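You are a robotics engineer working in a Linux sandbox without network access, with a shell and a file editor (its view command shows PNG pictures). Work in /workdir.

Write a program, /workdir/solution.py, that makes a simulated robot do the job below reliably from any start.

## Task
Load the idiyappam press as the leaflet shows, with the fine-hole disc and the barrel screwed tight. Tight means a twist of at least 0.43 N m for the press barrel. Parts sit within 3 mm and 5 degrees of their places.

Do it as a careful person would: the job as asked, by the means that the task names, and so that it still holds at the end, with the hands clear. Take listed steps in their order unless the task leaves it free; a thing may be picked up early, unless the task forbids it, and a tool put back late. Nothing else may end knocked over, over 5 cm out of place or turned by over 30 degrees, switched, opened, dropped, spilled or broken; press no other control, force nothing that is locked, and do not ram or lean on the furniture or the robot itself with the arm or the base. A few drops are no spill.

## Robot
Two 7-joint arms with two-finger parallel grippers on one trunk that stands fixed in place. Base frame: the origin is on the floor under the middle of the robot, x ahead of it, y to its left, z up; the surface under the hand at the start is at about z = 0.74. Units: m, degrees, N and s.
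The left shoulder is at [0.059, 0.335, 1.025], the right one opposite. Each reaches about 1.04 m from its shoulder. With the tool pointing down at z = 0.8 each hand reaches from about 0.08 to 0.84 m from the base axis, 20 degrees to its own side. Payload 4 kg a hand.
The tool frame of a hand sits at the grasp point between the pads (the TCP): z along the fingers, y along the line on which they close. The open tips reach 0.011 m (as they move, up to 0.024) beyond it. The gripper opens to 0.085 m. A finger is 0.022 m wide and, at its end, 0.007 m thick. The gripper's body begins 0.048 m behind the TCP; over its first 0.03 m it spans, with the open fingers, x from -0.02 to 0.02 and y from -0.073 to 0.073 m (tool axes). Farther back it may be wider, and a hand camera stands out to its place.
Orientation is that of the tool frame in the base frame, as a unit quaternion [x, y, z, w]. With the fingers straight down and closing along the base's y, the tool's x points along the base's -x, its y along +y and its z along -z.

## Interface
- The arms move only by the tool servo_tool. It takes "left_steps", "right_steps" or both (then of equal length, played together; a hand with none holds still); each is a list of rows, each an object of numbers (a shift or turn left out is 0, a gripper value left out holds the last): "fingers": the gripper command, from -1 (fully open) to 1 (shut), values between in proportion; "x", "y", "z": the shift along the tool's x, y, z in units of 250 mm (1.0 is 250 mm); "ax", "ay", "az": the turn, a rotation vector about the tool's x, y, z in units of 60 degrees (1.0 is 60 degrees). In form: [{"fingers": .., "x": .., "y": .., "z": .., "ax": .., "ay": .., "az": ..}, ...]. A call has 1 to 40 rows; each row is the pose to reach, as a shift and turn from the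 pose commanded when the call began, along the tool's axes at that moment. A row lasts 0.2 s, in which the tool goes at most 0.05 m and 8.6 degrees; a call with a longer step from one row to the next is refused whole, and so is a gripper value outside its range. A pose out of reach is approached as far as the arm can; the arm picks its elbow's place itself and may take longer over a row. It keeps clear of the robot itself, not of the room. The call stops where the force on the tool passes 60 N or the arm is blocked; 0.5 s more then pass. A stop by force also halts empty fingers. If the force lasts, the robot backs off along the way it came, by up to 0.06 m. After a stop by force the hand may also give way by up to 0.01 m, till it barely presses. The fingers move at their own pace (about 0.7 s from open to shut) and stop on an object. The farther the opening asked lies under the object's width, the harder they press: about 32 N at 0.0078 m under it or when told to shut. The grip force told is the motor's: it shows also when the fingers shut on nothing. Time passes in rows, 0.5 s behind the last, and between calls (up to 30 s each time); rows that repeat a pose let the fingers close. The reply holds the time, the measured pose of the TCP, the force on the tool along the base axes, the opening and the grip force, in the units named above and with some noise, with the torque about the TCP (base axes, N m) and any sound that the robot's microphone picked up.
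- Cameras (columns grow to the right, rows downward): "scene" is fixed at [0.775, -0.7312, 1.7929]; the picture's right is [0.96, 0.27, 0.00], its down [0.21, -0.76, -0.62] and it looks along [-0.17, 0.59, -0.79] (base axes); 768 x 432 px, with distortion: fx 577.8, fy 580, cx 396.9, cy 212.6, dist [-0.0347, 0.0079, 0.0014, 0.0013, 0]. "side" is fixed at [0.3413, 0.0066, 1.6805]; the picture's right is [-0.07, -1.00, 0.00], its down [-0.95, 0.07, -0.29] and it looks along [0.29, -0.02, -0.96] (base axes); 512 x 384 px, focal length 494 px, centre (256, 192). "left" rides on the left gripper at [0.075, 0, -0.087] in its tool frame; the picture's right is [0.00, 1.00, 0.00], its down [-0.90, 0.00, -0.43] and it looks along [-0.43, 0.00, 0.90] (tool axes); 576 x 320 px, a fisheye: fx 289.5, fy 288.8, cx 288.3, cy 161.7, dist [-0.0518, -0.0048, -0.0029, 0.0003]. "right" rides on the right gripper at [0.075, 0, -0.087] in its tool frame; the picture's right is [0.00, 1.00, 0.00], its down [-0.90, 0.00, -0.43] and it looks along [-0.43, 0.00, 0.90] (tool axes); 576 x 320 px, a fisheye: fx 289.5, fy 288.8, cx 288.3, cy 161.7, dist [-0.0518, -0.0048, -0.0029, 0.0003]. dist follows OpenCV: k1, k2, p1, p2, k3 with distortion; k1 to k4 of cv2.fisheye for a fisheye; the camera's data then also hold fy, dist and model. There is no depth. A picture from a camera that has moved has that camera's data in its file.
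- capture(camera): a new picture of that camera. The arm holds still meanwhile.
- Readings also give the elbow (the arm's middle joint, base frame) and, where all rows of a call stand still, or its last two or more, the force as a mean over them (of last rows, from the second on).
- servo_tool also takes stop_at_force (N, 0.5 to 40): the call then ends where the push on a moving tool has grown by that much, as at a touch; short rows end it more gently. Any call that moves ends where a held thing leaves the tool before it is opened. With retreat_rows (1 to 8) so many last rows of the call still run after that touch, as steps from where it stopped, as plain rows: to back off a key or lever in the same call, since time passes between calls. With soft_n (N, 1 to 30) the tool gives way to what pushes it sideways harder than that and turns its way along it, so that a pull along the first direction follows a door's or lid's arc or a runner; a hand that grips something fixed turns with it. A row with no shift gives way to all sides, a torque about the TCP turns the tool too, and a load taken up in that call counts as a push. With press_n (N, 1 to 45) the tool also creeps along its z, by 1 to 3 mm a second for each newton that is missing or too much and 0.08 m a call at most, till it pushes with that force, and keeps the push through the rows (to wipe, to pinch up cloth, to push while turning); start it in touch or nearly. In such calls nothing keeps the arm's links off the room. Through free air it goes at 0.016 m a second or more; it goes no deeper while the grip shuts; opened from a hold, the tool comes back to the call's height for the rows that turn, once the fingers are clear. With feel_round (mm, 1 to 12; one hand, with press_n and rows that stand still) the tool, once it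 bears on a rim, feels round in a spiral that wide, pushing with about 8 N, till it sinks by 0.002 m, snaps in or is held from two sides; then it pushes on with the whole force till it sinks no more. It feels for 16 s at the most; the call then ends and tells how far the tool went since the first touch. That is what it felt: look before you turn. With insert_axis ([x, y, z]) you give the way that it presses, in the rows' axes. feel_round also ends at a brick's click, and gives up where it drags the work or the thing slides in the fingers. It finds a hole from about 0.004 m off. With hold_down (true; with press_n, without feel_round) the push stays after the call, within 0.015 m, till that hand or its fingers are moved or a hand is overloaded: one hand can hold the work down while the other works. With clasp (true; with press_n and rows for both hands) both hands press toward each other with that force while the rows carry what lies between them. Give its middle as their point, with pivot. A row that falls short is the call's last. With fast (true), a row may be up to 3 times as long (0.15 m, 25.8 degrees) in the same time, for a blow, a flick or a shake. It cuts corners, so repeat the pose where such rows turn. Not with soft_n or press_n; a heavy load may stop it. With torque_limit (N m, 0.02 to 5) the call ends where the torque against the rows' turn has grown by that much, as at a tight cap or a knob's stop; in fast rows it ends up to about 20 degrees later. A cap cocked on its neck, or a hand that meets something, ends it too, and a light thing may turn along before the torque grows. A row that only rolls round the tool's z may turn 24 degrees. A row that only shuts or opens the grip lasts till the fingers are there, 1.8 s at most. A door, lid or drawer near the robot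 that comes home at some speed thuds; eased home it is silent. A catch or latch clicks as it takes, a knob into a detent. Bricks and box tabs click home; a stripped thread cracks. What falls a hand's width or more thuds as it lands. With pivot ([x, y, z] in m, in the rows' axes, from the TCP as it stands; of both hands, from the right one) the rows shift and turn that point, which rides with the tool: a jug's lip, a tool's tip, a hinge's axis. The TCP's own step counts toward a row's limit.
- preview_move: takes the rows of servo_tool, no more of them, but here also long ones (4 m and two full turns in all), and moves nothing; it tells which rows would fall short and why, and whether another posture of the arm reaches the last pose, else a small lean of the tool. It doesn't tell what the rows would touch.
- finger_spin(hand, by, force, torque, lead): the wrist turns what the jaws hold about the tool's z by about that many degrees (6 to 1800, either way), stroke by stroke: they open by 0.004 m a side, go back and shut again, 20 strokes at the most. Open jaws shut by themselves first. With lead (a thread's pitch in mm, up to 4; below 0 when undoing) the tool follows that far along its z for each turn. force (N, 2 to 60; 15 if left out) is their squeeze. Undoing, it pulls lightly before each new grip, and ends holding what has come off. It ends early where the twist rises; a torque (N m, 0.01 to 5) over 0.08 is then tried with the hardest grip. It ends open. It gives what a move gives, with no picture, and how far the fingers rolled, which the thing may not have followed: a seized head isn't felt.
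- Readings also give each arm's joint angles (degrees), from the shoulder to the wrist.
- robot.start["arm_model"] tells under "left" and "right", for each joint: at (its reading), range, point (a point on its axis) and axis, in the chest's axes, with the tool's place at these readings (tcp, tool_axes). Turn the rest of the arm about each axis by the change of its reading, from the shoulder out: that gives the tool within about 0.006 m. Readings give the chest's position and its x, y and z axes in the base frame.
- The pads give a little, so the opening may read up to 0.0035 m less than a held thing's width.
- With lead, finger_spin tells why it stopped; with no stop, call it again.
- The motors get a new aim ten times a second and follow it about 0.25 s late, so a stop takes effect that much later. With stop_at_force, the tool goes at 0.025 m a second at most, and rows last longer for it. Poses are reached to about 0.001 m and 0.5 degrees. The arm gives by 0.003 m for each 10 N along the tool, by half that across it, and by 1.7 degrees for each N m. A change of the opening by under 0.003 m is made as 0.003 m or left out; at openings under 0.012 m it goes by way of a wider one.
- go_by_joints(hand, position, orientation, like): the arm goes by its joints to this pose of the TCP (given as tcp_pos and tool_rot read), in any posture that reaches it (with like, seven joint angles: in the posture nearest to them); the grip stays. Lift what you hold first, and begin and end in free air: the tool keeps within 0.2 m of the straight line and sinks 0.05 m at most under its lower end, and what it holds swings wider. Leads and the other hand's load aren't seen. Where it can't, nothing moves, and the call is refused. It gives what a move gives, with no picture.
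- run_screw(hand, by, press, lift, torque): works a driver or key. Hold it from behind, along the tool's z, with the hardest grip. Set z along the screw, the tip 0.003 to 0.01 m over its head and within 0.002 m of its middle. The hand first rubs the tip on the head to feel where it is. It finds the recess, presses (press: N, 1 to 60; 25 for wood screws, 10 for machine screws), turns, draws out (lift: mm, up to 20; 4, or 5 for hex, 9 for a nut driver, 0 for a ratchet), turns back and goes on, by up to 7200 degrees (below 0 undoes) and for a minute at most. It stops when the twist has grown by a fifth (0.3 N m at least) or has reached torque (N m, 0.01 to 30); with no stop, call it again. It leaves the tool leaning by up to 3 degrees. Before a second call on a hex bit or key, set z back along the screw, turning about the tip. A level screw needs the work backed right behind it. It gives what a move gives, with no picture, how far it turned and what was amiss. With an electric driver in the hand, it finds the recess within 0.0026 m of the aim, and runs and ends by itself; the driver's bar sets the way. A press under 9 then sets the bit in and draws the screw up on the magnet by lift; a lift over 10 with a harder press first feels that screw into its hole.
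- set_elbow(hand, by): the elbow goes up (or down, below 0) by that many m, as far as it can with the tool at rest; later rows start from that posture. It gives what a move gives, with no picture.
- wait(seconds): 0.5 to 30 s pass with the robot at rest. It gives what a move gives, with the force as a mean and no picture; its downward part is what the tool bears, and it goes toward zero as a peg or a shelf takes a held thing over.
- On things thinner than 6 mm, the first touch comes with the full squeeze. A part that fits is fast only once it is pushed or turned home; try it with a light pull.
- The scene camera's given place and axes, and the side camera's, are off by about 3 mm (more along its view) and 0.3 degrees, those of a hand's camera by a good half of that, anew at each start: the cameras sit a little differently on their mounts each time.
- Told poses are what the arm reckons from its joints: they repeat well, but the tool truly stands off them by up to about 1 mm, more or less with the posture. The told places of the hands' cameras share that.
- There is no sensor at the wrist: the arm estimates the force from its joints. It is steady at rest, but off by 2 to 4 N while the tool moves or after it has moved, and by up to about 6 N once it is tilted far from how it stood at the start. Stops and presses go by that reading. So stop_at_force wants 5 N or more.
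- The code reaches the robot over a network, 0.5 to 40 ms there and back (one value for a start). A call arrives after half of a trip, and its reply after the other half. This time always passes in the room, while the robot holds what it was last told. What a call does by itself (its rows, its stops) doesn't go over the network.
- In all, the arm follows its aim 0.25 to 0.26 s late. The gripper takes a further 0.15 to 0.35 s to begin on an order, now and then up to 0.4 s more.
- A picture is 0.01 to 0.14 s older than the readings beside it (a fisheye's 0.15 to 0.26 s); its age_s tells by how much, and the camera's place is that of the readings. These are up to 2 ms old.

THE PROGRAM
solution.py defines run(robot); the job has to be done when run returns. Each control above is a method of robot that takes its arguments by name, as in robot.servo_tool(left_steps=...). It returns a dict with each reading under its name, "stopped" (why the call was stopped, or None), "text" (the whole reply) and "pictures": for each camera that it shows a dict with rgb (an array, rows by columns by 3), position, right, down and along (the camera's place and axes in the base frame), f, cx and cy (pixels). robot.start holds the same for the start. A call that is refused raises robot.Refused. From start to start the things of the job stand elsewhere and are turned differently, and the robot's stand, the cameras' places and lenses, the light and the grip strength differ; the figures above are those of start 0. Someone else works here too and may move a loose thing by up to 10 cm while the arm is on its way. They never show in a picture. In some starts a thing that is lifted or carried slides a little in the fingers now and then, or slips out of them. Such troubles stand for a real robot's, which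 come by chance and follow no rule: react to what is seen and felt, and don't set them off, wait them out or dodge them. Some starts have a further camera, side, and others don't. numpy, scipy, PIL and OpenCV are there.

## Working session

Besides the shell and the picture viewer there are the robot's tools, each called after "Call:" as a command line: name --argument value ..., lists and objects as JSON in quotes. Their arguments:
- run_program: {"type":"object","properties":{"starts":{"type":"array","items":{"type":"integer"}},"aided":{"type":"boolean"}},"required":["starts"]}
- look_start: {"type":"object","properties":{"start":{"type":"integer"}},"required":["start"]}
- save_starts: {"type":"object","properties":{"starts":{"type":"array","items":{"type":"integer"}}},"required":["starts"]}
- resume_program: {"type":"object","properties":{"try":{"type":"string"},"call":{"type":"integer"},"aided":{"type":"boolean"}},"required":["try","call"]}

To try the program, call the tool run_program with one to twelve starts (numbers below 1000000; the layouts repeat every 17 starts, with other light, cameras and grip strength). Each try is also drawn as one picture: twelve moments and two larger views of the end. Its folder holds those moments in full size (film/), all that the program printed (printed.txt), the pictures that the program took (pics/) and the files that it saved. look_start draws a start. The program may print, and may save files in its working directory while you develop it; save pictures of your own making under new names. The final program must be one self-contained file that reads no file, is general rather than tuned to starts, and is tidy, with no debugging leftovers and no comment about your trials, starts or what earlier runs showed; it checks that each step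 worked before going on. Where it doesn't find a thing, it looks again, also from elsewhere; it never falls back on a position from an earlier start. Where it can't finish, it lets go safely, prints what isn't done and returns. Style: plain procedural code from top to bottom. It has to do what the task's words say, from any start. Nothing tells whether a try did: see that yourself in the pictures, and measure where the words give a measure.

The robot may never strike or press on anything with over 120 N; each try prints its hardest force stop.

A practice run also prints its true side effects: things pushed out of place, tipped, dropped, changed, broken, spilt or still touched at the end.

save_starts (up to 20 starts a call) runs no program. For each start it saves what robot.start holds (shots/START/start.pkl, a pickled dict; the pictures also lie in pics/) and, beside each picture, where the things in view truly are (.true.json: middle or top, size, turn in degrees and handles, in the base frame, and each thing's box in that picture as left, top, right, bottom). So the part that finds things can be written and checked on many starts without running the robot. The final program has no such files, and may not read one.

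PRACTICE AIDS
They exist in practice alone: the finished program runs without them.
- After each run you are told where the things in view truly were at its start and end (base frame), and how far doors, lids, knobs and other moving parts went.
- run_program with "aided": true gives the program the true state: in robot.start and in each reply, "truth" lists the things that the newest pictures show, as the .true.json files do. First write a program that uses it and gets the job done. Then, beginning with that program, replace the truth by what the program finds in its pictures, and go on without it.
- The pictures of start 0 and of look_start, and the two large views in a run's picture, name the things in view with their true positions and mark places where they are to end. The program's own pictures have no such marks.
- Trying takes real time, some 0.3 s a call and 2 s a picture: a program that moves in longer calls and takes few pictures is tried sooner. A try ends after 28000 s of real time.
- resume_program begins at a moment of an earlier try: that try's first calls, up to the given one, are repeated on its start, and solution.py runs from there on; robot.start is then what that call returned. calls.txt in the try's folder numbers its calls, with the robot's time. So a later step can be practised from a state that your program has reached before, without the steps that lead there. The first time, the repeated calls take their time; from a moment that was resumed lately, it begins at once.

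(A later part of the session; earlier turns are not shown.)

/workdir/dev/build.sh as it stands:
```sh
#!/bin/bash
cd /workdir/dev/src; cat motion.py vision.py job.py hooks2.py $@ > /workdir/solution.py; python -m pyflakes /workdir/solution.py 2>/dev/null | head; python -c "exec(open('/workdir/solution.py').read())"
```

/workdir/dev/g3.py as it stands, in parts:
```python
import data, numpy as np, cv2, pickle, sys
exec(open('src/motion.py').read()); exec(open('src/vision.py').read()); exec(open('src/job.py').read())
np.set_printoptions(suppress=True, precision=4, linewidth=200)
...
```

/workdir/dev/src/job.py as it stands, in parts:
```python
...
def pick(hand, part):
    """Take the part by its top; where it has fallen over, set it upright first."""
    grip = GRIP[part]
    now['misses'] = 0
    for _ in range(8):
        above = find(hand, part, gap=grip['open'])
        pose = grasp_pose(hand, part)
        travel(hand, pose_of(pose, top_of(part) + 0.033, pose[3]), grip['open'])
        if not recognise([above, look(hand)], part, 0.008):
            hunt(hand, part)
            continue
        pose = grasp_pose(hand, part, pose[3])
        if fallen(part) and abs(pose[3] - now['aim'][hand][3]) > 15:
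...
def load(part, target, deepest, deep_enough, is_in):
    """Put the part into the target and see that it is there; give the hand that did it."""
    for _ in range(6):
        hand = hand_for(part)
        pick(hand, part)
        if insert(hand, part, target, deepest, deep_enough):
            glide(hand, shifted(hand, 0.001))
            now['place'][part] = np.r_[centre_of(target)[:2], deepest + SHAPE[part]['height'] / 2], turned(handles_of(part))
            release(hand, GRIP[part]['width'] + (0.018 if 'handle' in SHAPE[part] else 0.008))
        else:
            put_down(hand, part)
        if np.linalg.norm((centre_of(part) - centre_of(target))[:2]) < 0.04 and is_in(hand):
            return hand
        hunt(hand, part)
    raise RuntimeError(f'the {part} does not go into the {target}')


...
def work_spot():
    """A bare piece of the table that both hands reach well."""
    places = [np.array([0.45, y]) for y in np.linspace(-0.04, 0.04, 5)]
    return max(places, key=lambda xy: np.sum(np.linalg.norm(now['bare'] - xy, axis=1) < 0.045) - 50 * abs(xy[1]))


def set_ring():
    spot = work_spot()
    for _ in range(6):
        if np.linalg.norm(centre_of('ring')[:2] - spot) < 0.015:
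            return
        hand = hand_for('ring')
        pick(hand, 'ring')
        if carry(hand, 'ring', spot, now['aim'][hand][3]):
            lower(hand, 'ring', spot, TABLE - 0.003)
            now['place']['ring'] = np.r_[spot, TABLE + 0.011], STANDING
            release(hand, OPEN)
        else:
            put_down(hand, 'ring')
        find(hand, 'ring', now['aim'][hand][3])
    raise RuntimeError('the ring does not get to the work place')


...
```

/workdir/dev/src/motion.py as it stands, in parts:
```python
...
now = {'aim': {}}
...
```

```bash
cd /workdir/runs/054_start176; awk '/pinch_up_disc left/{f=1} /hunt left disc/{f=0} /LOWERED disc 0.76/{f=0} f' full.txt | grep -v ^PIC | sed -e 's/E \[.*\] *\[.*\]//' -e 's/<[a-z_]*<[a-z_]* \[/ [/' | cut -c1-170 | head -80
```

```text
 122.0 call 104 pinch_up_disc left from close_on<pick<load<load_disc
   123.5 L fingers<pinch_up_disc [0.5672 0.2189 0.7858] [162.5   0.    0. ] err [-0.3 -0.3 -0.3] [-0.1 -0.  -0.1] gap 0.0559 0.0 F [2.3, 0.8, -1.0] Mz -0.08    
   130.1 L touch_down<pinch_up_disc [0.5672 0.2189 0.757 ] [162.5   0.    0. ] err [-0.  -0.   2.6] [-0.1 -0.1 -0.1] gap 0.0559 0.1 F [3.1, 4.7, -0.3] Mz 0.3  {'stop_at_f
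   131.6 L touch_down<pinch_up_disc [0.5672 0.2189 0.757 ] [162.5   0.    0. ] err [ 0.1 -0.   2.6] [-0.1 -0.1 -0.1] gap 0.0559 0.0 F [2.7, 3.9, -0.5] Mz 0.26  {'stop_at_
   132.5 L pinch_up_disc<close_on [0.5673 0.2189 0.7606] [162.4  -0.1  -0.1] err [0.2 0.  0.3] [ 0.   0.1 -0. ] gap 0.0559 0.1 F [2.3, 3.4, -1.0] Mz 0.13    
   134.0 L fingers<pinch_up_disc [0.5673 0.2189 0.7606] [162.4  -0.1  -0.1] err [ 0.2 -0.1  0.8] [ 0.   0.1 -0. ] gap 0.0489 12.7 F [1.2, 3.6, 2.1] Mz 0.09    
HELD 36 disc True [0.5728 0.2164 0.7488] err [-1.2 -0.6  0.8] foot err [-1.  -0.7] yaw err 0.0 tilt 14.8/15 m 0.98 off [ 5.7  0.7 12.6]
 134.0 call 110 put_down left disc from pick<load<load_disc
   135.4 L shift_held<carry [0.571  0.2176 0.7826] [162.4 -14.2   4.6] err [ 0.2  0.1 -0.2] [ 0.1  0.3 -0.1] gap 0.0489 12.2 F [2.7, 1.9, -1.9] Mz 0.16    
HELD 37 disc True [0.5728 0.2168 0.7678] err [-1.2  0.8  0.8] foot err [-1.2  0.8] yaw err 0.0 tilt 0.8/1 m 1.00 off [ 5.4  0.4 13.7]
   136.7 L shift_held<carry [0.56   0.2293 0.7837] [162.4 -14.6   4.6] err [-0.1  0.5  0.6] [ 0.1 -0.1  0.1] gap 0.0489 12.4 F [1.6, 1.4, -1.7] Mz 0.12    
HELD 38 disc True [0.5614 0.2288 0.7689] err [-1.6  0.8 -0.1] foot err [-1.6  0.9] yaw err 0.0 tilt 0.7/1 m 1.00 off [ 5.8  0.5 14.4]
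   138.1 L shift_held<carry [0.5483 0.241  0.7844] [162.4 -14.1   4.5] err [-0.   0.4  0. ] [ 0.1 -0.2  0.1] gap 0.0489 13.0 F [2.0, 1.5, -1.3] Mz 0.09    
HELD 39 disc True [0.55   0.2407 0.7693] err [-2.   0.7  0.3] foot err [-2.   0.7] yaw err 0.0 tilt 0.5/1 m 1.00 off [ 5.7  0.2 14.1]
   139.1 L put_down<pick [0.5482 0.2414 0.7801] [162.4 -13.8   4.4] err [ 0.2 -0.  -0.2] [ 0.2 -0.  -0.1] gap 0.0489 12.9 F [1.2, 0.7, -0.5] Mz 0.21    
   141.2 L touch_down<lower [0.5482 0.2414 0.7541] [162.4 -13.8   4.4] err [0.3 0.2 9.3] [ 0.1 -0.  -0.1] gap 0.0489 12.8 F [1.2, 0.4, 0.4] Mz 0.17  {'stop_at_force': 5} 
   142.3 L touch_down<lower [0.5482 0.2414 0.7541] [162.4 -13.8   4.4] err [0.3 0.2 9.3] [ 0.1 -0.  -0.1] gap 0.0489 12.6 F [1.7, 0.3, 0.1] Mz 0.17  {'stop_at_force': 5} 
LOWERED disc 0.7473
   143.9 L fingers<release [0.5485 0.2416 0.7634] [162.5 -13.9   4.3] err [0. 0. 0.] [0. 0. 0.] gap 0.0656 0.0 F [2.0, 0.1, -0.5] Mz 0.18    
   145.4 L release<put_down [0.5485 0.2416 0.8084] [162.5 -13.9   4.3] err [-0.7  0.3  0.1] [0. 0. 0.] gap 0.0656 0.1 F [0.6, 3.6, -0.5] Mz -0.01    
 163.1 call 137 pinch_up_disc left from close_on<pick<load<load_disc
   164.6 L fingers<pinch_up_disc [0.5511 0.2407 0.7724] [176.6   0.    0. ] err [-0.5  0.6 -0.3] [-0.3  0.2  0.1] gap 0.0564 0.1 F [1.9, 1.8, 0.4] Mz 0.09    
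   168.5 L touch_down<pinch_up_disc [0.5511 0.2407 0.757 ] [176.6   0.    0. ] err [-0.1  0.5  2.7] [-0.3  0.2  0.1] gap 0.0564 0.1 F [1.4, 2.0, 1.0] Mz 0.05  {'stop_at_f
   170.0 L touch_down<pinch_up_disc [0.5511 0.2407 0.757 ] [176.6   0.    0. ] err [0.  0.6 2.7] [-0.3  0.2  0.1] gap 0.0564 0.4 F [2.1, 1.7, 1.1] Mz 0.05  {'stop_at_forc
   170.9 L pinch_up_disc<close_on [0.5511 0.2413 0.7607] [176.3   0.2   0.1] err [ 0.   0.  -0.1] [0. 0. 0.] gap 0.0564 0.3 F [2.5, 2.3, -1.2] Mz 0.0    
   173.0 L fingers<pinch_up_disc [0.5511 0.2413 0.7607] [176.3   0.2   0.1] err [0.2 0.1 0.8] [ 0.  -0.  -0.2] gap 0.0489 12.2 F [0.8, 1.6, 2.2] Mz -0.06    
HELD 44 disc True [0.5501 0.241  0.7413] err [-1.9  0.   0.3] foot err [-1.9  0. ] yaw err 0.0 tilt 0.7/0 m 1.00 off [-1.3  0.4 20.2]
   173.9 L shift_held<carry [0.551  0.2414 0.7892] [176.3   0.9  -0.1] err [ -0.4   0.4 -15. ] [ 0.  -0.3 -0. ] gap 0.0421 0.1 F [2.2, 2.2, 1.5] Mz -0.19   STOP stopped i
LOST 45 disc gap 0.0421 {'centre': [0.553, 0.243, 0.741], 'tilt': 0}
 173.9 call 145 put_down left disc from load<load_disc
   175.6 L fingers<release [0.5506 0.2418 0.7742] [176.3   0.6  -0.1] err [ 0.  -0.1  0.1] [0. 0. 0.] gap 0.0651 0.1 F [2.1, 2.2, 1.5] Mz -0.19    
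   177.1 L release<put_down [0.5506 0.2418 0.8192] [176.3   0.6  -0.1] err [ 0.1 -0.5 -0.3] [0.  0.  0.1] gap 0.0651 0.1 F [2.5, 3.4, -2.4] Mz -0.1    
 194.9 call 161 pinch_up_disc left from close_on<pick<load<load_disc
   196.4 L fingers<pinch_up_disc [0.5515 0.2434 0.7743] [0.7 0.  0. ] err [ 0.2 -0.1  0.2] [0.2 0.  0. ] gap 0.0559 0.1 F [2.4, 0.5, 0.9] Mz -0.06    
   200.8 L touch_down<pinch_up_disc [0.5515 0.2434 0.757 ] [0.7 0.  0. ] err [ 0.1 -0.1  3.3] [0.2 0.  0. ] gap 0.0559 0.2 F [0.7, 0.4, -0.3] Mz 0.03  {'stop_at_force': 5
   202.3 L touch_down<pinch_up_disc [0.5515 0.2434 0.757 ] [0.7 0.  0. ] err [ 0.2 -0.1  3.3] [0.2 0.  0. ] gap 0.0559 0.3 F [1.2, 0.8, -0.9] Mz 0.0  {'stop_at_force': 5}
   203.2 L pinch_up_disc<close_on [0.5517 0.2433 0.7613] [0.9 0.  0. ] err [-0.1  0.   0. ] [0. 0. 0.] gap 0.0559 0.0 F [2.1, 0.7, -1.1] Mz -0.08    
   204.7 L fingers<pinch_up_disc [0.5517 0.2433 0.7613] [0.9 0.  0. ] err [0.1 0.1 0.9] [0.  0.1 0. ] gap 0.0489 12.4 F [1.0, 1.6, 2.0] Mz -0.09    
HELD 50 disc True [0.5517 0.2425 0.7433] err [-1.3 -0.5  2.3] foot err [-1.3 -0.5] yaw err 0.0 tilt 2.1/0 m 1.00 off [ 0.2 -0.9 18.9]
   205.7 L shift_held<carry [0.5511 0.2434 0.7879] [0.9 2.2 0.1] err [  0.2  -0.3 -12.1] [-0.1 -1.1  0.1] gap 0.0348 0.0 F [0.5, 2.8, -1.2] Mz -0.26   STOP stopped in row
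LOST 51 disc gap 0.0348 {'centre': [0.553, 0.244, 0.741], 'tilt': 0}
 205.7 call 169 put_down left disc from load<load_disc
   207.1 L fingers<release [0.5513 0.2431 0.7758] [0.8 1.1 0.1] err [0.3 0.2 0.2] [0. 0. 0.] gap 0.0656 0.0 F [-0.5, 2.3, -1.4] Mz -0.26    
   208.6 L release<put_down [0.5513 0.2431 0.8208] [0.8 1.1 0.1] err [ 0.  -0.2 -0.1] [0.  0.1 0. ] gap 0.0656 0.0 F [1.8, 1.6, -0.8] Mz -0.22    
 226.1 call 185 pinch_up_disc left from close_on<pick<load<load_disc
   227.7 L fingers<pinch_up_disc [0.5566 0.2443 0.7744] [8.6 0.  0. ] err [-0.1 -0.4  0.2] [ 0.2 -0.1 -0.2] gap 0.0564 0.1 F [2.4, 0.9, -0.6] Mz -0.08    
   231.5 L touch_down<pinch_up_disc [0.5566 0.2443 0.757 ] [8.6 0.  0. ] err [ 0.  -0.3  3.2] [ 0.2 -0.1 -0.1] gap 0.0564 0.3 F [0.0, 2.6, 1.8] Mz 0.1  {'stop_at_force': 
   233.1 L touch_down<pinch_up_disc [0.5566 0.2443 0.757 ] [8.6 0.  0. ] err [-0.1 -0.   2.9] [-0.1  0.1  0. ] gap 0.0567 0.8 F [-1.4, 2.4, 5.8] Mz 0.05  {'stop_at_force'
   234.0 L pinch_up_disc<close_on [0.5566 0.2443 0.7609] [8.6 0.  0. ] err [-0.1 -0.  -0.9] [-0.1  0.1  0. ] gap 0.0567 1.0 F [-0.9, 2.3, 4.2] Mz 0.04    
   235.7 L fingers<pinch_up_disc [0.5566 0.2443 0.7609] [8.6 0.  0. ] err [ 0.5 -0.   0.7] [-0.1  0.2  0. ] gap 0.0483 12.1 F [0.5, 2.5, 7.1] Mz -0.07    
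LOST 56 disc gap 0.0483 {'centre': [0.553, 0.243, 0.741], 'tilt': 0}
   237.8 L fingers<release [0.5566 0.2443 0.7609] [8.6 0.  0. ] err [ 0.6 -0.1  0.8] [-0.1  0.2  0. ] gap 0.0699 0.1 F [1.7, 2.4, -1.2] Mz -0.06    
   239.3 L release<pick [0.5566 0.2443 0.8059] [8.6 0.  0. ] err [-0.9  0.4 -3. ] [-0.1  0.2  0. ] gap 0.0699 0.0 F [0.7, 1.7, -2.1] Mz 0.02    
   240.2 L release<pick [0.5566 0.2443 0.8059] [8.6 0.  0. ] err [0.6 0.1 0.5] [-0.1  0.2  0. ] gap 0.0699 0.0 F [0.3, 1.3, -0.1] Mz 0.03    
 249.4 call 205 pinch_up_disc left from close_on<pick<load<load_disc
   251.1 L fingers<pinch_up_disc [0.5517 0.2426 0.773 ] [45.  0.  0.] err [ 0.5 -0.5 -0.1] [0.1 0.  0.3] gap 0.0556 0.1 F [2.0, 1.4, -1.4] Mz 0.1    
   255.3 L touch_down<pinch_up_disc [0.5517 0.2426 0.757 ] [45.  0.  0.] err [0.4 0.  3. ] [ 0.1 -0.1  0.2] gap 0.0559 0.0 F [0.5, 1.8, -0.4] Mz 0.09  {'stop_at_force': 5
   256.8 L touch_down<pinch_up_disc [0.5517 0.2426 0.757 ] [45.  0.  0.] err [ 0.5 -0.1  3. ] [ 0.1 -0.1  0.2] gap 0.0559 0.0 F [0.3, 2.6, -0.3] Mz 0.07  {'stop_at_force'
   257.7 L pinch_up_disc<close_on [0.5522 0.2425 0.761 ] [45.1 -0.1  0.2] err [-0.1 -0.1  0.4] [0.  0.1 0. ] gap 0.0556 0.1 F [0.0, 2.4, -1.1] Mz 0.01    
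   259.2 L fingers<pinch_up_disc [0.5522 0.2425 0.761 ] [45.1 -0.1  0.2] err [ 1.4 -1.3  3.2] [0.  0.2 0.1] gap 0.044 4.5 F [0.9, 0.2, 6.5] Mz -0.1    
   261.4 L fingers<release [0.5522 0.2425 0.761 ] [45.1 -0.1  0.2] err [ 1.6 -1.2  3.2] [ 0.  -0.   0.1] gap 0.0699 0.2 F [1.8, 2.4, -0.5] Mz -0.02    
   262.9 L release<pick [0.5522 0.2425 0.806 ] [45.1 -0.1  0.2] err [-0.1 -0.2  0.5] [0.  0.1 0. ] gap 0.0699 0.0 F [0.7, 1.9, -0.5] Mz -0.29    
 274.0 call 224 pinch_up_disc left from close_on<pick<load<load_disc
   275.6 L fingers<pinch_up_disc [0.5503 0.2444 0.7722] [90.6  0.   0. ] err [ 0.2  0.3 -0.2] [ 0.1  0.2 -0.2] gap 0.0559 0.1 F [1.7, 2.6, 0.5] Mz 0.11    
   279.6 L touch_down<pinch_up_disc [0.5503 0.2444 0.757 ] [90.6  0.   0. ] err [0.4 0.3 3. ] [ 0.1  0.1 -0.2] gap 0.0559 0.1 F [0.9, 1.9, 0.5] Mz 0.03  {'stop_at_force':
   281.1 L touch_down<pinch_up_disc [0.5503 0.2444 0.757 ] [90.6  0.   0. ] err [0.6 0.5 3. ] [ 0.1  0.1 -0.2] gap 0.0559 0.7 F [1.7, 2.8, 0.2] Mz 0.0  {'stop_at_force': 
   282.0 L pinch_up_disc<close_on [0.5509 0.2449 0.761 ] [90.6  0.1 -0.2] err [ 0.  -0.1 -0.2] [0.  0.1 0.1] gap 0.0559 0.0 F [2.9, 2.9, -1.1] Mz -0.09    
   283.6 L fingers<pinch_up_disc [0.5509 0.2449 0.761 ] [90.6  0.1 -0.2] err [0.8 0.  2.8] [ 0.   0.2 -0.1] gap 0.0448 1.8 F [1.2, 0.9, 4.7] Mz -0.17    
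   285.5 L fingers<release [0.5509 0.2449 0.761 ] [90.6  0.1 -0.2] err [0.9 0.2 2.3] [0.  0.1 0.1] gap 0.0699 0.0 F [1.6, -0.1, -1.8] Mz -0.09    
   287.0 L release<pick [0.5509 0.2449 0.806 ] [90.6  0.1 -0.2] err [ 0.4 -0.8 -0.4] [0.  0.1 0.1] gap 0.0699 0.1 F [1.2, 1.6, -1.1] Mz -0.21    
 300.1 call 244 pinch_up_disc left from close_on<pick<load<load_disc
   301.6 L fingers<pinch_up_disc [0.5513 0.2445 0.7719] [134.3   0.    0. ] err [ 0.1 -0.2 -0.8] [-0.2  0.  -0. ] gap 0.0559 0.0 F [2.4, 3.6, 0.7] Mz 0.2    
   305.2 L touch_down<pinch_up_disc [0.5513 0.2445 0.757 ] [134.3   0.    0. ] err [ 0.  -0.   2.5] [-0.2 -0.  -0.1] gap 0.0559 0.3 F [1.1, 0.1, 0.3] Mz 0.2  {'stop_at_fo
   306.5 L touch_down<pinch_up_disc [0.5513 0.2445 0.757 ] [134.3   0.    0. ] err [ 0.1 -0.   2.4] [-0.3 -0.  -0.1] gap 0.0564 0.7 F [0.2, 0.4, 4.0] Mz 0.19  {'stop_at_f
   307.4 L pinch_up_disc<close_on [0.5513 0.2445 0.7604] [134.3   0.    0. ] err [ 0.1 -0.  -1. ] [-0.3 -0.  -0.1] gap 0.0564 0.7 F [0.1, 0.4, 4.0] Mz 0.19    
   309.2 L fingers<pinch_up_disc [0.5513 0.2445 0.7604] [134.3   0.    0. ] err [ 0.2 -0.8  1. ] [ 0.1  0.  -0. ] gap 0.0489 13.0 F [-1.0, 1.7, 6.2] Mz 0.06    
HELD 69 disc True [0.5506 0.2432 0.7415] err [-2.4  0.2  0.5] foot err [-2.4  0.2] yaw err 0.0 tilt 0.7/0 m 1.00 off [-0.3  1.  19.9]
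   310.8 L shift_held<carry [0.5515 0.2437 0.7889] [134.3   0.    0. ] err [-0.  0. -2.] [0.1 0.  0.1] gap 0.0489 13.1 F [1.4, 1.8, -1.5] Mz -0.08    
   311.7 L shift_held<carry [0.5515 0.2437 0.7889] [134.3   0.    0. ] err [ 0.2  0.  -0.1] [0.1 0.  0.1] gap 0.0489 12.8 F [-0.5, 2.2, -0.9] Mz -0.14    
HELD 70 disc True [0.5507 0.2435 0.7684] err [-2.3  0.5 -0.6] foot err [-2.3  0.5] yaw err 0.0 tilt 0.9/0 m 1.00 off [-0.5  0.9 20.4]
```

```bash
cd /workdir/dev; python - <<'E'
s=open('src/job.py').read()
s=s.replace("""give the hand that did it.\"\"\"
    for _ in range(6):""","""give the hand that did it.\"\"\"
    for _ in range(14):""")
s=s.replace("""    spot = work_spot()
    for _ in range(6):""","""    spot = work_spot()
    for _ in range(10):""")
s=s.replace("""    now['misses'] = 0
    for _ in range(8):""","""    now['misses'] = 0
    for _ in range(12):""")
open('src/job.py','w').write(s)
E
diff src/job.py src/job_054.py; ./build.sh
```

```text
356c356
<     for _ in range(12):
---
>     for _ in range(8):
608c608
<     for _ in range(14):
---
>     for _ in range(6):
744c744
<     for _ in range(10):
---
>     for _ in range(6):
```

Call:
run_program --starts '[182,183,184,185,186,187,188,189,190,191,192,193]' --aided true

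```text
start 182: the program ran to its end; ended at 494 s after 375 calls; force stops 0; side effects: none; picture: runs/055_start182/film.png
truly, at the start (base frame, m): press ring middle [0.665, -0.065, 0.751], turned -92.0 degrees; fine-hole disc middle [0.602, 0.174, 0.757], turned -103.0 degrees; dough roll middle [0.582, -0.245, 0.77], turned -74.0 degrees; press plunger middle [0.689, -0.255, 0.795], turned -74.0 degrees; press barrel middle [0.705, 0.151, 0.791], turned -103.0 degrees; star disc middle [0.618, 0.243, 0.757], turned -103.0 degrees; slot disc middle [0.587, 0.106, 0.757], turned -103.0 degrees; blue tray middle [0.656, 0.162, 0.748], turned -103.0 degrees; green tray middle [0.646, -0.268, 0.745], turned -74.0 degrees
truly, at the end (base frame, m): press ring middle [0.455, -0.005, 0.751], turned 130.0 degrees; fine-hole disc middle [0.455, -0.005, 0.745], turned 160.0 degrees; dough roll middle [0.455, -0.005, 0.772], turned -75.0 degrees; press plunger middle [0.455, -0.005, 0.849], turned -61.0 degrees; press barrel middle [0.455, -0.005, 0.794], turned 118.0 degrees; star disc middle [0.618, 0.243, 0.757], turned -103.0 degrees; green tray middle [0.646, -0.268, 0.745], turned -74.0 degrees; slot disc middle [0.587, 0.106, 0.757], turned -103.0 degrees; blue tray middle [0.656, 0.162, 0.748], turned -103.0 degrees
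TWIST 0.79
The press is loaded.
END 494 s, 375 calls, 94 pictures

start 183: the program ran to its end; ended at 721 s after 576 calls; force stops 0; side effects: none; picture: runs/055_start183/film.png
truly, at the start (base frame, m): press ring middle [0.633, -0.03, 0.751], turned -75.0 degrees; fine-hole disc middle [0.604, 0.21, 0.757], turned -94.0 degrees; dough roll middle [0.607, -0.187, 0.77], turned -99.0 degrees; press plunger middle [0.699, -0.243, 0.795], turned -99.0 degrees; press barrel middle [0.709, 0.201, 0.791], turned -94.0 degrees; slot disc middle [0.599, 0.14, 0.757], turned -94.0 degrees; star disc middle [0.61, 0.279, 0.757], turned -94.0 degrees; green tray middle [0.655, -0.235, 0.745], turned -99.0 degrees; blue tray middle [0.659, 0.205, 0.748], turned -94.0 degrees
truly, at the end (base frame, m): press ring middle [0.45, -0.004, 0.751], turned 156.0 degrees; fine-hole disc middle [0.451, -0.004, 0.745], turned 166.0 degrees; dough roll middle [0.45, -0.003, 0.772], turned -97.0 degrees; press plunger middle [0.45, -0.003, 0.849], turned -52.0 degrees; press barrel middle [0.45, -0.004, 0.794], turned 128.0 degrees; star disc middle [0.61, 0.279, 0.757], turned -94.0 degrees; slot disc middle [0.599, 0.14, 0.757], turned -94.0 degrees; green tray middle [0.655, -0.235, 0.745], turned -99.0 degrees; blue tray middle [0.659, 0.205, 0.748], turned -94.0 degrees
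5 off [-3.5  1.2 51.9]
 204.7 call 174 put_down left barrel from load<load_barrel
 216.9 call 185 hunt left barrel from load<load_barrel
HELD 80 barrel False [ 0.4487 -0.0055  0.8155] err [ -6.3 -10.5   5.5] foot err [ -7.9 -13.2] yaw err -3.3 tilt 3.8/4 m 0.66 off [ 5.5  0.2 38. ]
HELD 81 barrel False [ 0.4494 -0.0055  0.8164] err [ -6.6 -11.5   6.4] foot err [ -8.5 -14.5] yaw err -3.8 tilt 4.2/4 m 0.65 off [ 6.4  0.4 37.2]
HELD 82 barrel False [ 0.4484 -0.0051  0.8169] err [ -7.6 -12.1   6.9] foot err [ -9.2 -14.9] yaw err -3.5 tilt 4.0/5 m 0.63 off [ 7.5  0.2 36.3]
HELD 83 barrel False [ 0.447  -0.0047  0.8152] err [ -7.  -11.7   5.2] foot err [ -8.9 -14.3] yaw err -4.4 tilt 3.9/4 m 0.71 off [ 6.8  0.6 38.5]
HELD 84 barrel False [ 0.4475 -0.0053  0.815 ] err [ -6.5 -10.3   6. ] foot err [ -8.1 -12.9] yaw err -4.7 tilt 3.7/4 m 0.72 off [ 6.3  0.4 38.8]
HELD 85 barrel False [ 0.4486 -0.0053  0.8156] err [ -6.4 -10.3   6.6] foot err [ -7.8 -12.9] yaw err -3.9 tilt 3.6/4 m 0.65 off [ 5.8  0.1 37.9]
HELD 86 barrel False [ 0.4491 -0.0056  0.8159] err [ -5.9 -10.6   5.9] foot err [ -7.7 -13.5] yaw err -3.3 tilt 4.1/4 m 0.66 off [ 5.4  0.2 37.8]
HELD 93 barrel False [ 0.4481 -0.0052  0.8174] err [ -7.9 -13.2   7.4] foot err [ -9.9 -16.4] yaw err -4.3 tilt 4.5/5 m 0.65 off [ 8.3  0.2 36.1]
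HELD 94 barrel False [ 0.449  -0.0055  0.8174] err [ -8.  -13.5   7.4] foot err [-10.3 -17.3] yaw err -4.4 tilt 5.4/5 m 0.67 off [ 8.8  0.5 35.9]
HELD 95 barrel False [ 0.4476 -0.0051  0.8177] err [ -8.4 -14.1   7.7] foot err [-10.3 -17.7] yaw err -4.5 tilt 5.0/5 m 0.67 off [ 9.  -0.  35.6]
HELD 96 barrel False [ 0.447  -0.0051  0.8164] err [ -8.  -14.1   6.4] foot err [-10.4 -17.8] yaw err -4.1 tilt 5.3/5 m 0.68 off [ 9.1 -0.2 37. ]
HELD 97 barrel False [ 0.447  -0.0053  0.816 ] err [ -7.  -13.3   6. ] foot err [ -9.5 -16.9] yaw err -4.0 tilt 5.2/5 m 0.65 off [ 8.5 -0.2 37.4]
HELD 98 barrel False [ 0.4475 -0.0051  0.8162] err [ -6.5 -12.1   6.2] foot err [ -7.8 -14.6] yaw err -4.0 tilt 3.4/5 m 0.65 off [ 6.8 -0.2 37.3]
HELD 99 barrel False [ 0.4486 -0.0057  0.816 ] err [ -7.4 -11.7   6. ] foot err [ -8.4 -13.6] yaw err -4.1 tilt 2.6/4 m 0.76 off [ 8.7  0.3 40.5]
HELD 104 barrel False [0.4937 0.0747 0.8076] err [-1.3 -2.3  3.6] foot err [-2.9 -3.3] yaw err 0.8 tilt 2.2/5 m 0.81 off [ 3.1  0.5 48.4]
 347.9 call 321 put_down left barrel from load<load_barrel
 356.0 call 326 hunt left barrel from load<load_barrel
TWIST 1.02
The press is loaded.
END 721 s, 576 calls, 156 pictures

start 184: the program ran to its end; ended at 675 s after 483 calls; force stops 0; side effects: none; picture: runs/055_start184/film.png
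truly, at the start (base frame, m): press ring middle [0.694, 0.087, 0.751], turned -105.0 degrees; fine-hole disc middle [0.645, 0.326, 0.757], turned -97.0 degrees; dough roll middle [0.65, -0.096, 0.77], turned -81.0 degrees; press plunger middle [0.756, -0.12, 0.795], turned -81.0 degrees; press barrel middle [0.749, 0.313, 0.791], turned -97.0 degrees; slot disc middle [0.636, 0.257, 0.757], turned -97.0 degrees; green tray middle [0.711, -0.127, 0.745], turned -81.0 degrees; star disc middle [0.654, 0.395, 0.757], turned -97.0 degrees; blue tray middle [0.7, 0.319, 0.748], turned -97.0 degrees
truly, at the end (base frame, m): press ring middle [0.445, -0.007, 0.751], turned 132.0 degrees; fine-hole disc middle [0.445, -0.008, 0.745], turned 99.0 degrees; dough roll middle [0.445, -0.006, 0.772], turned -73.0 degrees; press plunger middle [0.444, -0.007, 0.849], turned -44.0 degrees; press barrel middle [0.445, -0.007, 0.794], turned 134.0 degrees; slot disc middle [0.636, 0.257, 0.757], turned -97.0 degrees; star disc middle [0.654, 0.395, 0.757], turned -97.0 degrees; blue tray middle [0.7, 0.319, 0.748], turned -97.0 degrees; green tray middle [0.711, -0.127, 0.745], turned -81.0 degrees
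!38 l shift_held<carry<set_ring stopped in row 4 (left hand): the held thing left the tool; the comman []
LOST 8 ring gap 0.0476 {'centre': [0.653, 0.073, 0.751], 'tilt': 0}
  37.9 call 26 put_down left ring from set_ring
!56 l shift_held<carry<set_ring stopped in row 5 (left hand): the held thing left the tool; the comman []
LOST 14 ring gap 0.0408 {'centre': [0.602, 0.055, 0.751], 'tilt': 0}
  56.5 call 44 put_down left ring from set_ring
 130.0 call 107 hunt left disc from find<pick<load<load_disc
HELD 64 barrel False [0.5886 0.1352 0.8047] err [-0.4  0.2 -0.3] foot err [-0.3  0.4] yaw err 0.6 tilt 0.3/0 m 0.89 off [ 0.1  0.2 43.4]
 204.6 call 182 put_down left barrel from load<load_barrel
 212.5 call 186 hunt left barrel from load<load_barrel
TWIST 0.57
TWIST 0.9
The press is loaded.
END 675 s, 483 calls, 117 pictures

start 185: the program ran to its end; ended at 533 s after 399 calls; force stops 0; side effects: none; picture: runs/055_start185/film.png
truly, at the start (base frame, m): press ring middle [0.684, 0.081, 0.751], turned -100.0 degrees; fine-hole disc middle [0.645, 0.327, 0.757], turned -95.0 degrees; dough roll middle [0.642, -0.075, 0.77], turned -87.0 degrees; press plunger middle [0.744, -0.109, 0.795], turned -87.0 degrees; press barrel middle [0.749, 0.318, 0.791], turned -95.0 degrees; slot disc middle [0.639, 0.257, 0.757], turned -95.0 degrees; green tray middle [0.699, -0.112, 0.745], turned -87.0 degrees; star disc middle [0.651, 0.396, 0.757], turned -95.0 degrees; blue tray middle [0.699, 0.322, 0.748], turned -95.0 degrees
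truly, at the end (base frame, m): press ring middle [0.457, 0.001, 0.751], turned 134.0 degrees; fine-hole disc middle [0.456, 0.001, 0.745], turned 168.0 degrees; dough roll middle [0.457, 0.002, 0.772], turned -90.0 degrees; press plunger middle [0.458, 0.001, 0.849], turned -50.0 degrees; press barrel middle [0.457, 0.001, 0.794], turned 128.0 degrees; slot disc middle [0.639, 0.257, 0.757], turned -95.0 degrees; star disc middle [0.651, 0.396, 0.757], turned -95.0 degrees; blue tray middle [0.7, 0.322, 0.748], turned -95.0 degrees; green tray middle [0.699, -0.112, 0.745], turned -87.0 degrees
  83.3 call 62 hunt left ring from find<calibrate<calibrate<check_cameras
TWIST 0.97
The press is loaded.
END 533 s, 399 calls, 104 pictures

start 186: the program ran to its end; ended at 504 s after 358 calls; force stops 0; side effects: none; picture: runs/055_start186/film.png
truly, at the start (base frame, m): press ring middle [0.568, 0.012, 0.751], turned -83.0 degrees; fine-hole disc middle [0.552, 0.23, 0.757], turned -87.0 degrees; dough roll middle [0.564, -0.139, 0.77], turned -93.0 degrees; press plunger middle [0.662, -0.185, 0.795], turned -93.0 degrees; press barrel middle [0.657, 0.236, 0.791], turned -87.0 degrees; green tray middle [0.617, -0.183, 0.745], turned -93.0 degrees; star disc middle [0.549, 0.3, 0.757], turned -87.0 degrees; slot disc middle [0.556, 0.161, 0.757], turned -87.0 degrees; blue tray middle [0.607, 0.233, 0.748], turned -87.0 degrees
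truly, at the end (base frame, m): press ring middle [0.456, 0.002, 0.751], turned -34.0 degrees; fine-hole disc middle [0.457, 0.002, 0.745], turned -7.0 degrees; dough roll middle [0.457, 0.003, 0.772], turned -93.0 degrees; press plunger middle [0.456, 0.002, 0.849], turned -50.0 degrees; press barrel middle [0.456, 0.002, 0.794], turned -51.0 degrees; star disc middle [0.549, 0.3, 0.757], turned -87.0 degrees; slot disc middle [0.556, 0.161, 0.757], turned -87.0 degrees; blue tray middle [0.607, 0.233, 0.748], turned -87.0 degrees; green tray middle [0.617, -0.183, 0.745], turned -93.0 degrees
TWIST 0.86
The press is loaded.
END 504 s, 358 calls, 86 pictures

start 187: the program ran to its end; ended at 493 s after 365 calls; force stops 0; side effects: none; picture: runs/055_start187/film.png
truly, at the start (base frame, m): press ring middle [0.661, 0.002, 0.751], turned -84.0 degrees; fine-hole disc middle [0.603, 0.219, 0.757], turned -95.0 degrees; dough roll middle [0.621, -0.192, 0.77], turned -91.0 degrees; press plunger middle [0.72, -0.233, 0.795], turned -91.0 degrees; press barrel middle [0.707, 0.21, 0.791], turned -95.0 degrees; slot disc middle [0.597, 0.149, 0.757], turned -95.0 degrees; star disc middle [0.609, 0.289, 0.757], turned -95.0 degrees; blue tray middle [0.657, 0.214, 0.748], turned -95.0 degrees; green tray middle [0.675, -0.232, 0.745], turned -91.0 degrees
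truly, at the end (base frame, m): press ring middle [0.468, -0.012, 0.751], turned 136.0 degrees; fine-hole disc middle [0.467, -0.012, 0.745], turned 158.0 degrees; dough roll middle [0.467, -0.012, 0.772], turned -93.0 degrees; press plunger middle [0.467, -0.012, 0.849], turned -63.0 degrees; press barrel middle [0.468, -0.012, 0.794], turned 117.0 degrees; star disc middle [0.609, 0.289, 0.757], turned -95.0 degrees; slot disc middle [0.597, 0.149, 0.757], turned -95.0 degrees; blue tray middle [0.657, 0.214, 0.748], turned -95.0 degrees; green tray middle [0.675, -0.232, 0.745], turned -91.0 degrees
TWIST 0.7
The press is loaded.
END 493 s, 365 calls, 91 pictures

start 188: the program ran to its end; ended at 528 s after 391 calls; force stops 0; side effects: none; picture: runs/055_start188/film.png
truly, at the start (base frame, m): press ring middle [0.598, -0.039, 0.751], turned -112.0 degrees; fine-hole disc middle [0.551, 0.213, 0.757], turned -95.0 degrees; dough roll middle [0.561, -0.189, 0.77], turned -102.0 degrees; press plunger middle [0.65, -0.248, 0.795], turned -102.0 degrees; press barrel middle [0.656, 0.203, 0.791], turned -95.0 degrees; slot disc middle [0.545, 0.143, 0.757], turned -95.0 degrees; star disc middle [0.557, 0.282, 0.757], turned -95.0 degrees; blue tray middle [0.606, 0.208, 0.748], turned -95.0 degrees; green tray middle [0.606, -0.239, 0.745], turned -102.0 degrees
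truly, at the end (base frame, m): press ring middle [0.474, -0.011, 0.751], turned 112.0 degrees; fine-hole disc middle [0.473, -0.011, 0.745], turned 159.0 degrees; dough roll middle [0.474, -0.01, 0.772], turned -102.0 degrees; press plunger middle [0.474, -0.011, 0.849], turned -60.0 degrees; press barrel middle [0.474, -0.011, 0.794], turned 119.0 degrees; star disc middle [0.557, 0.282, 0.757], turned -95.0 degrees; slot disc middle [0.545, 0.143, 0.757], turned -95.0 degrees; green tray middle [0.606, -0.239, 0.745], turned -102.0 degrees; blue tray middle [0.606, 0.208, 0.748], turned -95.0 degrees
  32.1 call 18 hunt right ring from pick<set_ring
TWIST 0.85
HELD 80 plunger False [ 0.629  -0.2025  0.7942] err [-2.   3.5 -0.8] foot err [-2.1  4.6] yaw err 0.9 tilt 1.3/0 m 0.94 off [ 0.7  0.1 55.1]
 468.6 call 343 put_down right plunger from load<load_plunger
!470 r shift_held<carry<put_down<load stopped in row 4 (right hand): the held thing left the tool; the comma []
LOST 81 plunger gap 0.0312 {'centre': [0.63, -0.206, 0.795], 'tilt': 0}
 474.2 call 347 hunt right plunger from load<load_plunger
The press is loaded.
END 528 s, 391 calls, 98 pictures

start 189: the program ran to its end; ended at 514 s after 370 calls; force stops 0; side effects: none; picture: runs/055_start189/film.png
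truly, at the start (base frame, m): press ring middle [0.597, 0.052, 0.751], turned -105.0 degrees; fine-hole disc middle [0.566, 0.242, 0.757], turned -91.0 degrees; dough roll middle [0.559, -0.142, 0.77], turned -92.0 degrees; press plunger middle [0.657, -0.186, 0.795], turned -92.0 degrees; press barrel middle [0.671, 0.24, 0.791], turned -91.0 degrees; star disc middle [0.567, 0.312, 0.757], turned -91.0 degrees; blue tray middle [0.621, 0.241, 0.748], turned -91.0 degrees; slot disc middle [0.564, 0.172, 0.757], turned -91.0 degrees; green tray middle [0.612, -0.185, 0.745], turned -92.0 degrees
truly, at the end (base frame, m): press ring middle [0.455, 0.001, 0.751], turned 115.0 degrees; fine-hole disc middle [0.455, 0.0, 0.745], turned 159.0 degrees; dough roll middle [0.456, 0.002, 0.772], turned -94.0 degrees; press plunger middle [0.456, 0.002, 0.849], turned -62.0 degrees; press barrel middle [0.455, 0.001, 0.794], turned 117.0 degrees; star disc middle [0.567, 0.312, 0.757], turned -91.0 degrees; slot disc middle [0.565, 0.172, 0.757], turned -91.0 degrees; blue tray middle [0.621, 0.241, 0.748], turned -91.0 degrees; green tray middle [0.612, -0.185, 0.745], turned -92.0 degrees
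TWIST 0.85
 408.9 call 270 hunt right dough from pick<load<load_dough
The press is loaded.
END 514 s, 370 calls, 92 pictures

start 190: the program ran to its end; ended at 495 s after 380 calls; force stops 0; side effects: none; picture: runs/055_start190/film.png
truly, at the start (base frame, m): press ring middle [0.652, -0.071, 0.751], turned -88.0 degrees; fine-hole disc middle [0.593, 0.16, 0.757], turned -88.0 degrees; dough roll middle [0.603, -0.259, 0.77], turned -95.0 degrees; press plunger middle [0.699, -0.308, 0.795], turned -95.0 degrees; press barrel middle [0.698, 0.163, 0.791], turned -88.0 degrees; star disc middle [0.59, 0.23, 0.757], turned -88.0 degrees; slot disc middle [0.595, 0.09, 0.757], turned -88.0 degrees; green tray middle [0.654, -0.304, 0.745], turned -95.0 degrees; blue tray middle [0.648, 0.162, 0.748], turned -88.0 degrees
truly, at the end (base frame, m): press ring middle [0.448, -0.004, 0.751], turned 137.0 degrees; fine-hole disc middle [0.448, -0.003, 0.745], turned 156.0 degrees; dough roll middle [0.447, -0.004, 0.772], turned -93.0 degrees; press plunger middle [0.448, -0.004, 0.849], turned -60.0 degrees; press barrel middle [0.448, -0.004, 0.794], turned 119.0 degrees; star disc middle [0.59, 0.23, 0.757], turned -88.0 degrees; green tray middle [0.654, -0.304, 0.745], turned -95.0 degrees; blue tray middle [0.648, 0.162, 0.748], turned -88.0 degrees; slot disc middle [0.595, 0.09, 0.757], turned -88.0 degrees
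  31.5 call 19 hunt right ring from pick<set_ring
TWIST 0.92
The press is loaded.
END 495 s, 380 calls, 97 pictures

start 191: the program ran to its end; ended at 523 s after 385 calls; force stops 0; side effects: none; picture: runs/055_start191/film.png
truly, at the start (base frame, m): press ring middle [0.645, 0.004, 0.751], turned -89.0 degrees; fine-hole disc middle [0.602, 0.178, 0.757], turned -80.0 degrees; dough roll middle [0.603, -0.19, 0.77], turned -88.0 degrees; press plunger middle [0.704, -0.226, 0.795], turned -88.0 degrees; press barrel middle [0.705, 0.195, 0.791], turned -80.0 degrees; star disc middle [0.59, 0.247, 0.757], turned -80.0 degrees; slot disc middle [0.614, 0.109, 0.757], turned -80.0 degrees; blue tray middle [0.656, 0.187, 0.748], turned -80.0 degrees; green tray middle [0.659, -0.228, 0.745], turned -88.0 degrees
truly, at the end (base frame, m): press ring middle [0.452, -0.004, 0.751], turned 138.0 degrees; fine-hole disc middle [0.451, -0.005, 0.745], turned 164.0 degrees; dough roll middle [0.452, -0.003, 0.772], turned -95.0 degrees; press plunger middle [0.452, -0.004, 0.849], turned -56.0 degrees; press barrel middle [0.452, -0.004, 0.794], turned 123.0 degrees; star disc middle [0.59, 0.247, 0.757], turned -80.0 degrees; green tray middle [0.659, -0.228, 0.745], turned -88.0 degrees; blue tray middle [0.656, 0.187, 0.748], turned -80.0 degrees; slot disc middle [0.614, 0.109, 0.757], turned -80.0 degrees
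TWIST 0.86
The press is loaded.
END 523 s, 385 calls, 98 pictures

start 192: the program ran to its end; ended at 530 s after 392 calls; force stops 0; side effects: none; picture: runs/055_start192/film.png
truly, at the start (base frame, m): press ring middle [0.645, 0.0, 0.751], turned -82.0 degrees; fine-hole disc middle [0.596, 0.191, 0.757], turned -76.0 degrees; dough roll middle [0.612, -0.196, 0.77], turned -88.0 degrees; press plunger middle [0.714, -0.232, 0.795], turned -88.0 degrees; press barrel middle [0.698, 0.216, 0.791], turned -76.0 degrees; star disc middle [0.579, 0.259, 0.757], turned -76.0 degrees; slot disc middle [0.613, 0.123, 0.757], turned -76.0 degrees; blue tray middle [0.649, 0.204, 0.748], turned -76.0 degrees; green tray middle [0.669, -0.234, 0.745], turned -88.0 degrees
truly, at the end (base frame, m): press ring middle [0.467, -0.016, 0.751], turned 137.0 degrees; fine-hole disc middle [0.466, -0.017, 0.745], turned 150.0 degrees; dough roll middle [0.466, -0.016, 0.772], turned -96.0 degrees; press plunger middle [0.467, -0.016, 0.849], turned -61.0 degrees; press barrel middle [0.467, -0.016, 0.794], turned 118.0 degrees; star disc middle [0.579, 0.259, 0.757], turned -76.0 degrees; blue tray middle [0.649, 0.204, 0.748], turned -76.0 degrees; slot disc middle [0.613, 0.123, 0.757], turned -76.0 degrees; green tray middle [0.669, -0.234, 0.745], turned -88.0 degrees
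TWIST 0.73
The press is loaded.
END 530 s, 392 calls, 94 pictures

start 193: the program ran to its end; ended at 578 s after 438 calls; force stops 0; side effects: none; picture: runs/055_start193/film.png
truly, at the start (base frame, m): press ring middle [0.711, -0.038, 0.751], turned -109.0 degrees; fine-hole disc middle [0.65, 0.216, 0.757], turned -105.0 degrees; dough roll middle [0.667, -0.18, 0.77], turned -93.0 degrees; press plunger middle [0.765, -0.226, 0.795], turned -93.0 degrees; press barrel middle [0.751, 0.189, 0.791], turned -105.0 degrees; slot disc middle [0.631, 0.148, 0.757], turned -105.0 degrees; star disc middle [0.668, 0.284, 0.757], turned -105.0 degrees; blue tray middle [0.703, 0.202, 0.748], turned -105.0 degrees
truly, at the end (base frame, m): press ring middle [0.464, -0.004, 0.751], turned -66.0 degrees; fine-hole disc middle [0.464, -0.003, 0.745], turned -21.0 degrees; dough roll middle [0.464, -0.004, 0.772], turned -93.0 degrees; press plunger middle [0.464, -0.004, 0.849], turned -61.0 degrees; press barrel middle [0.464, -0.004, 0.794], turned -62.0 degrees; star disc middle [0.668, 0.283, 0.757], turned -105.0 degrees; slot disc middle [0.631, 0.148, 0.757], turned -105.0 degrees; blue tray middle [0.703, 0.201, 0.748], turned -105.0 degrees; green tray middle [0.72, -0.224, 0.745], turned -93.0 degrees
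  94.4 call 75 hunt left ring from find<calibrate<calibrate<check_cameras
TWIST 0.84
The press is loaded.
END 578 s, 438 calls, 113 pictures
```

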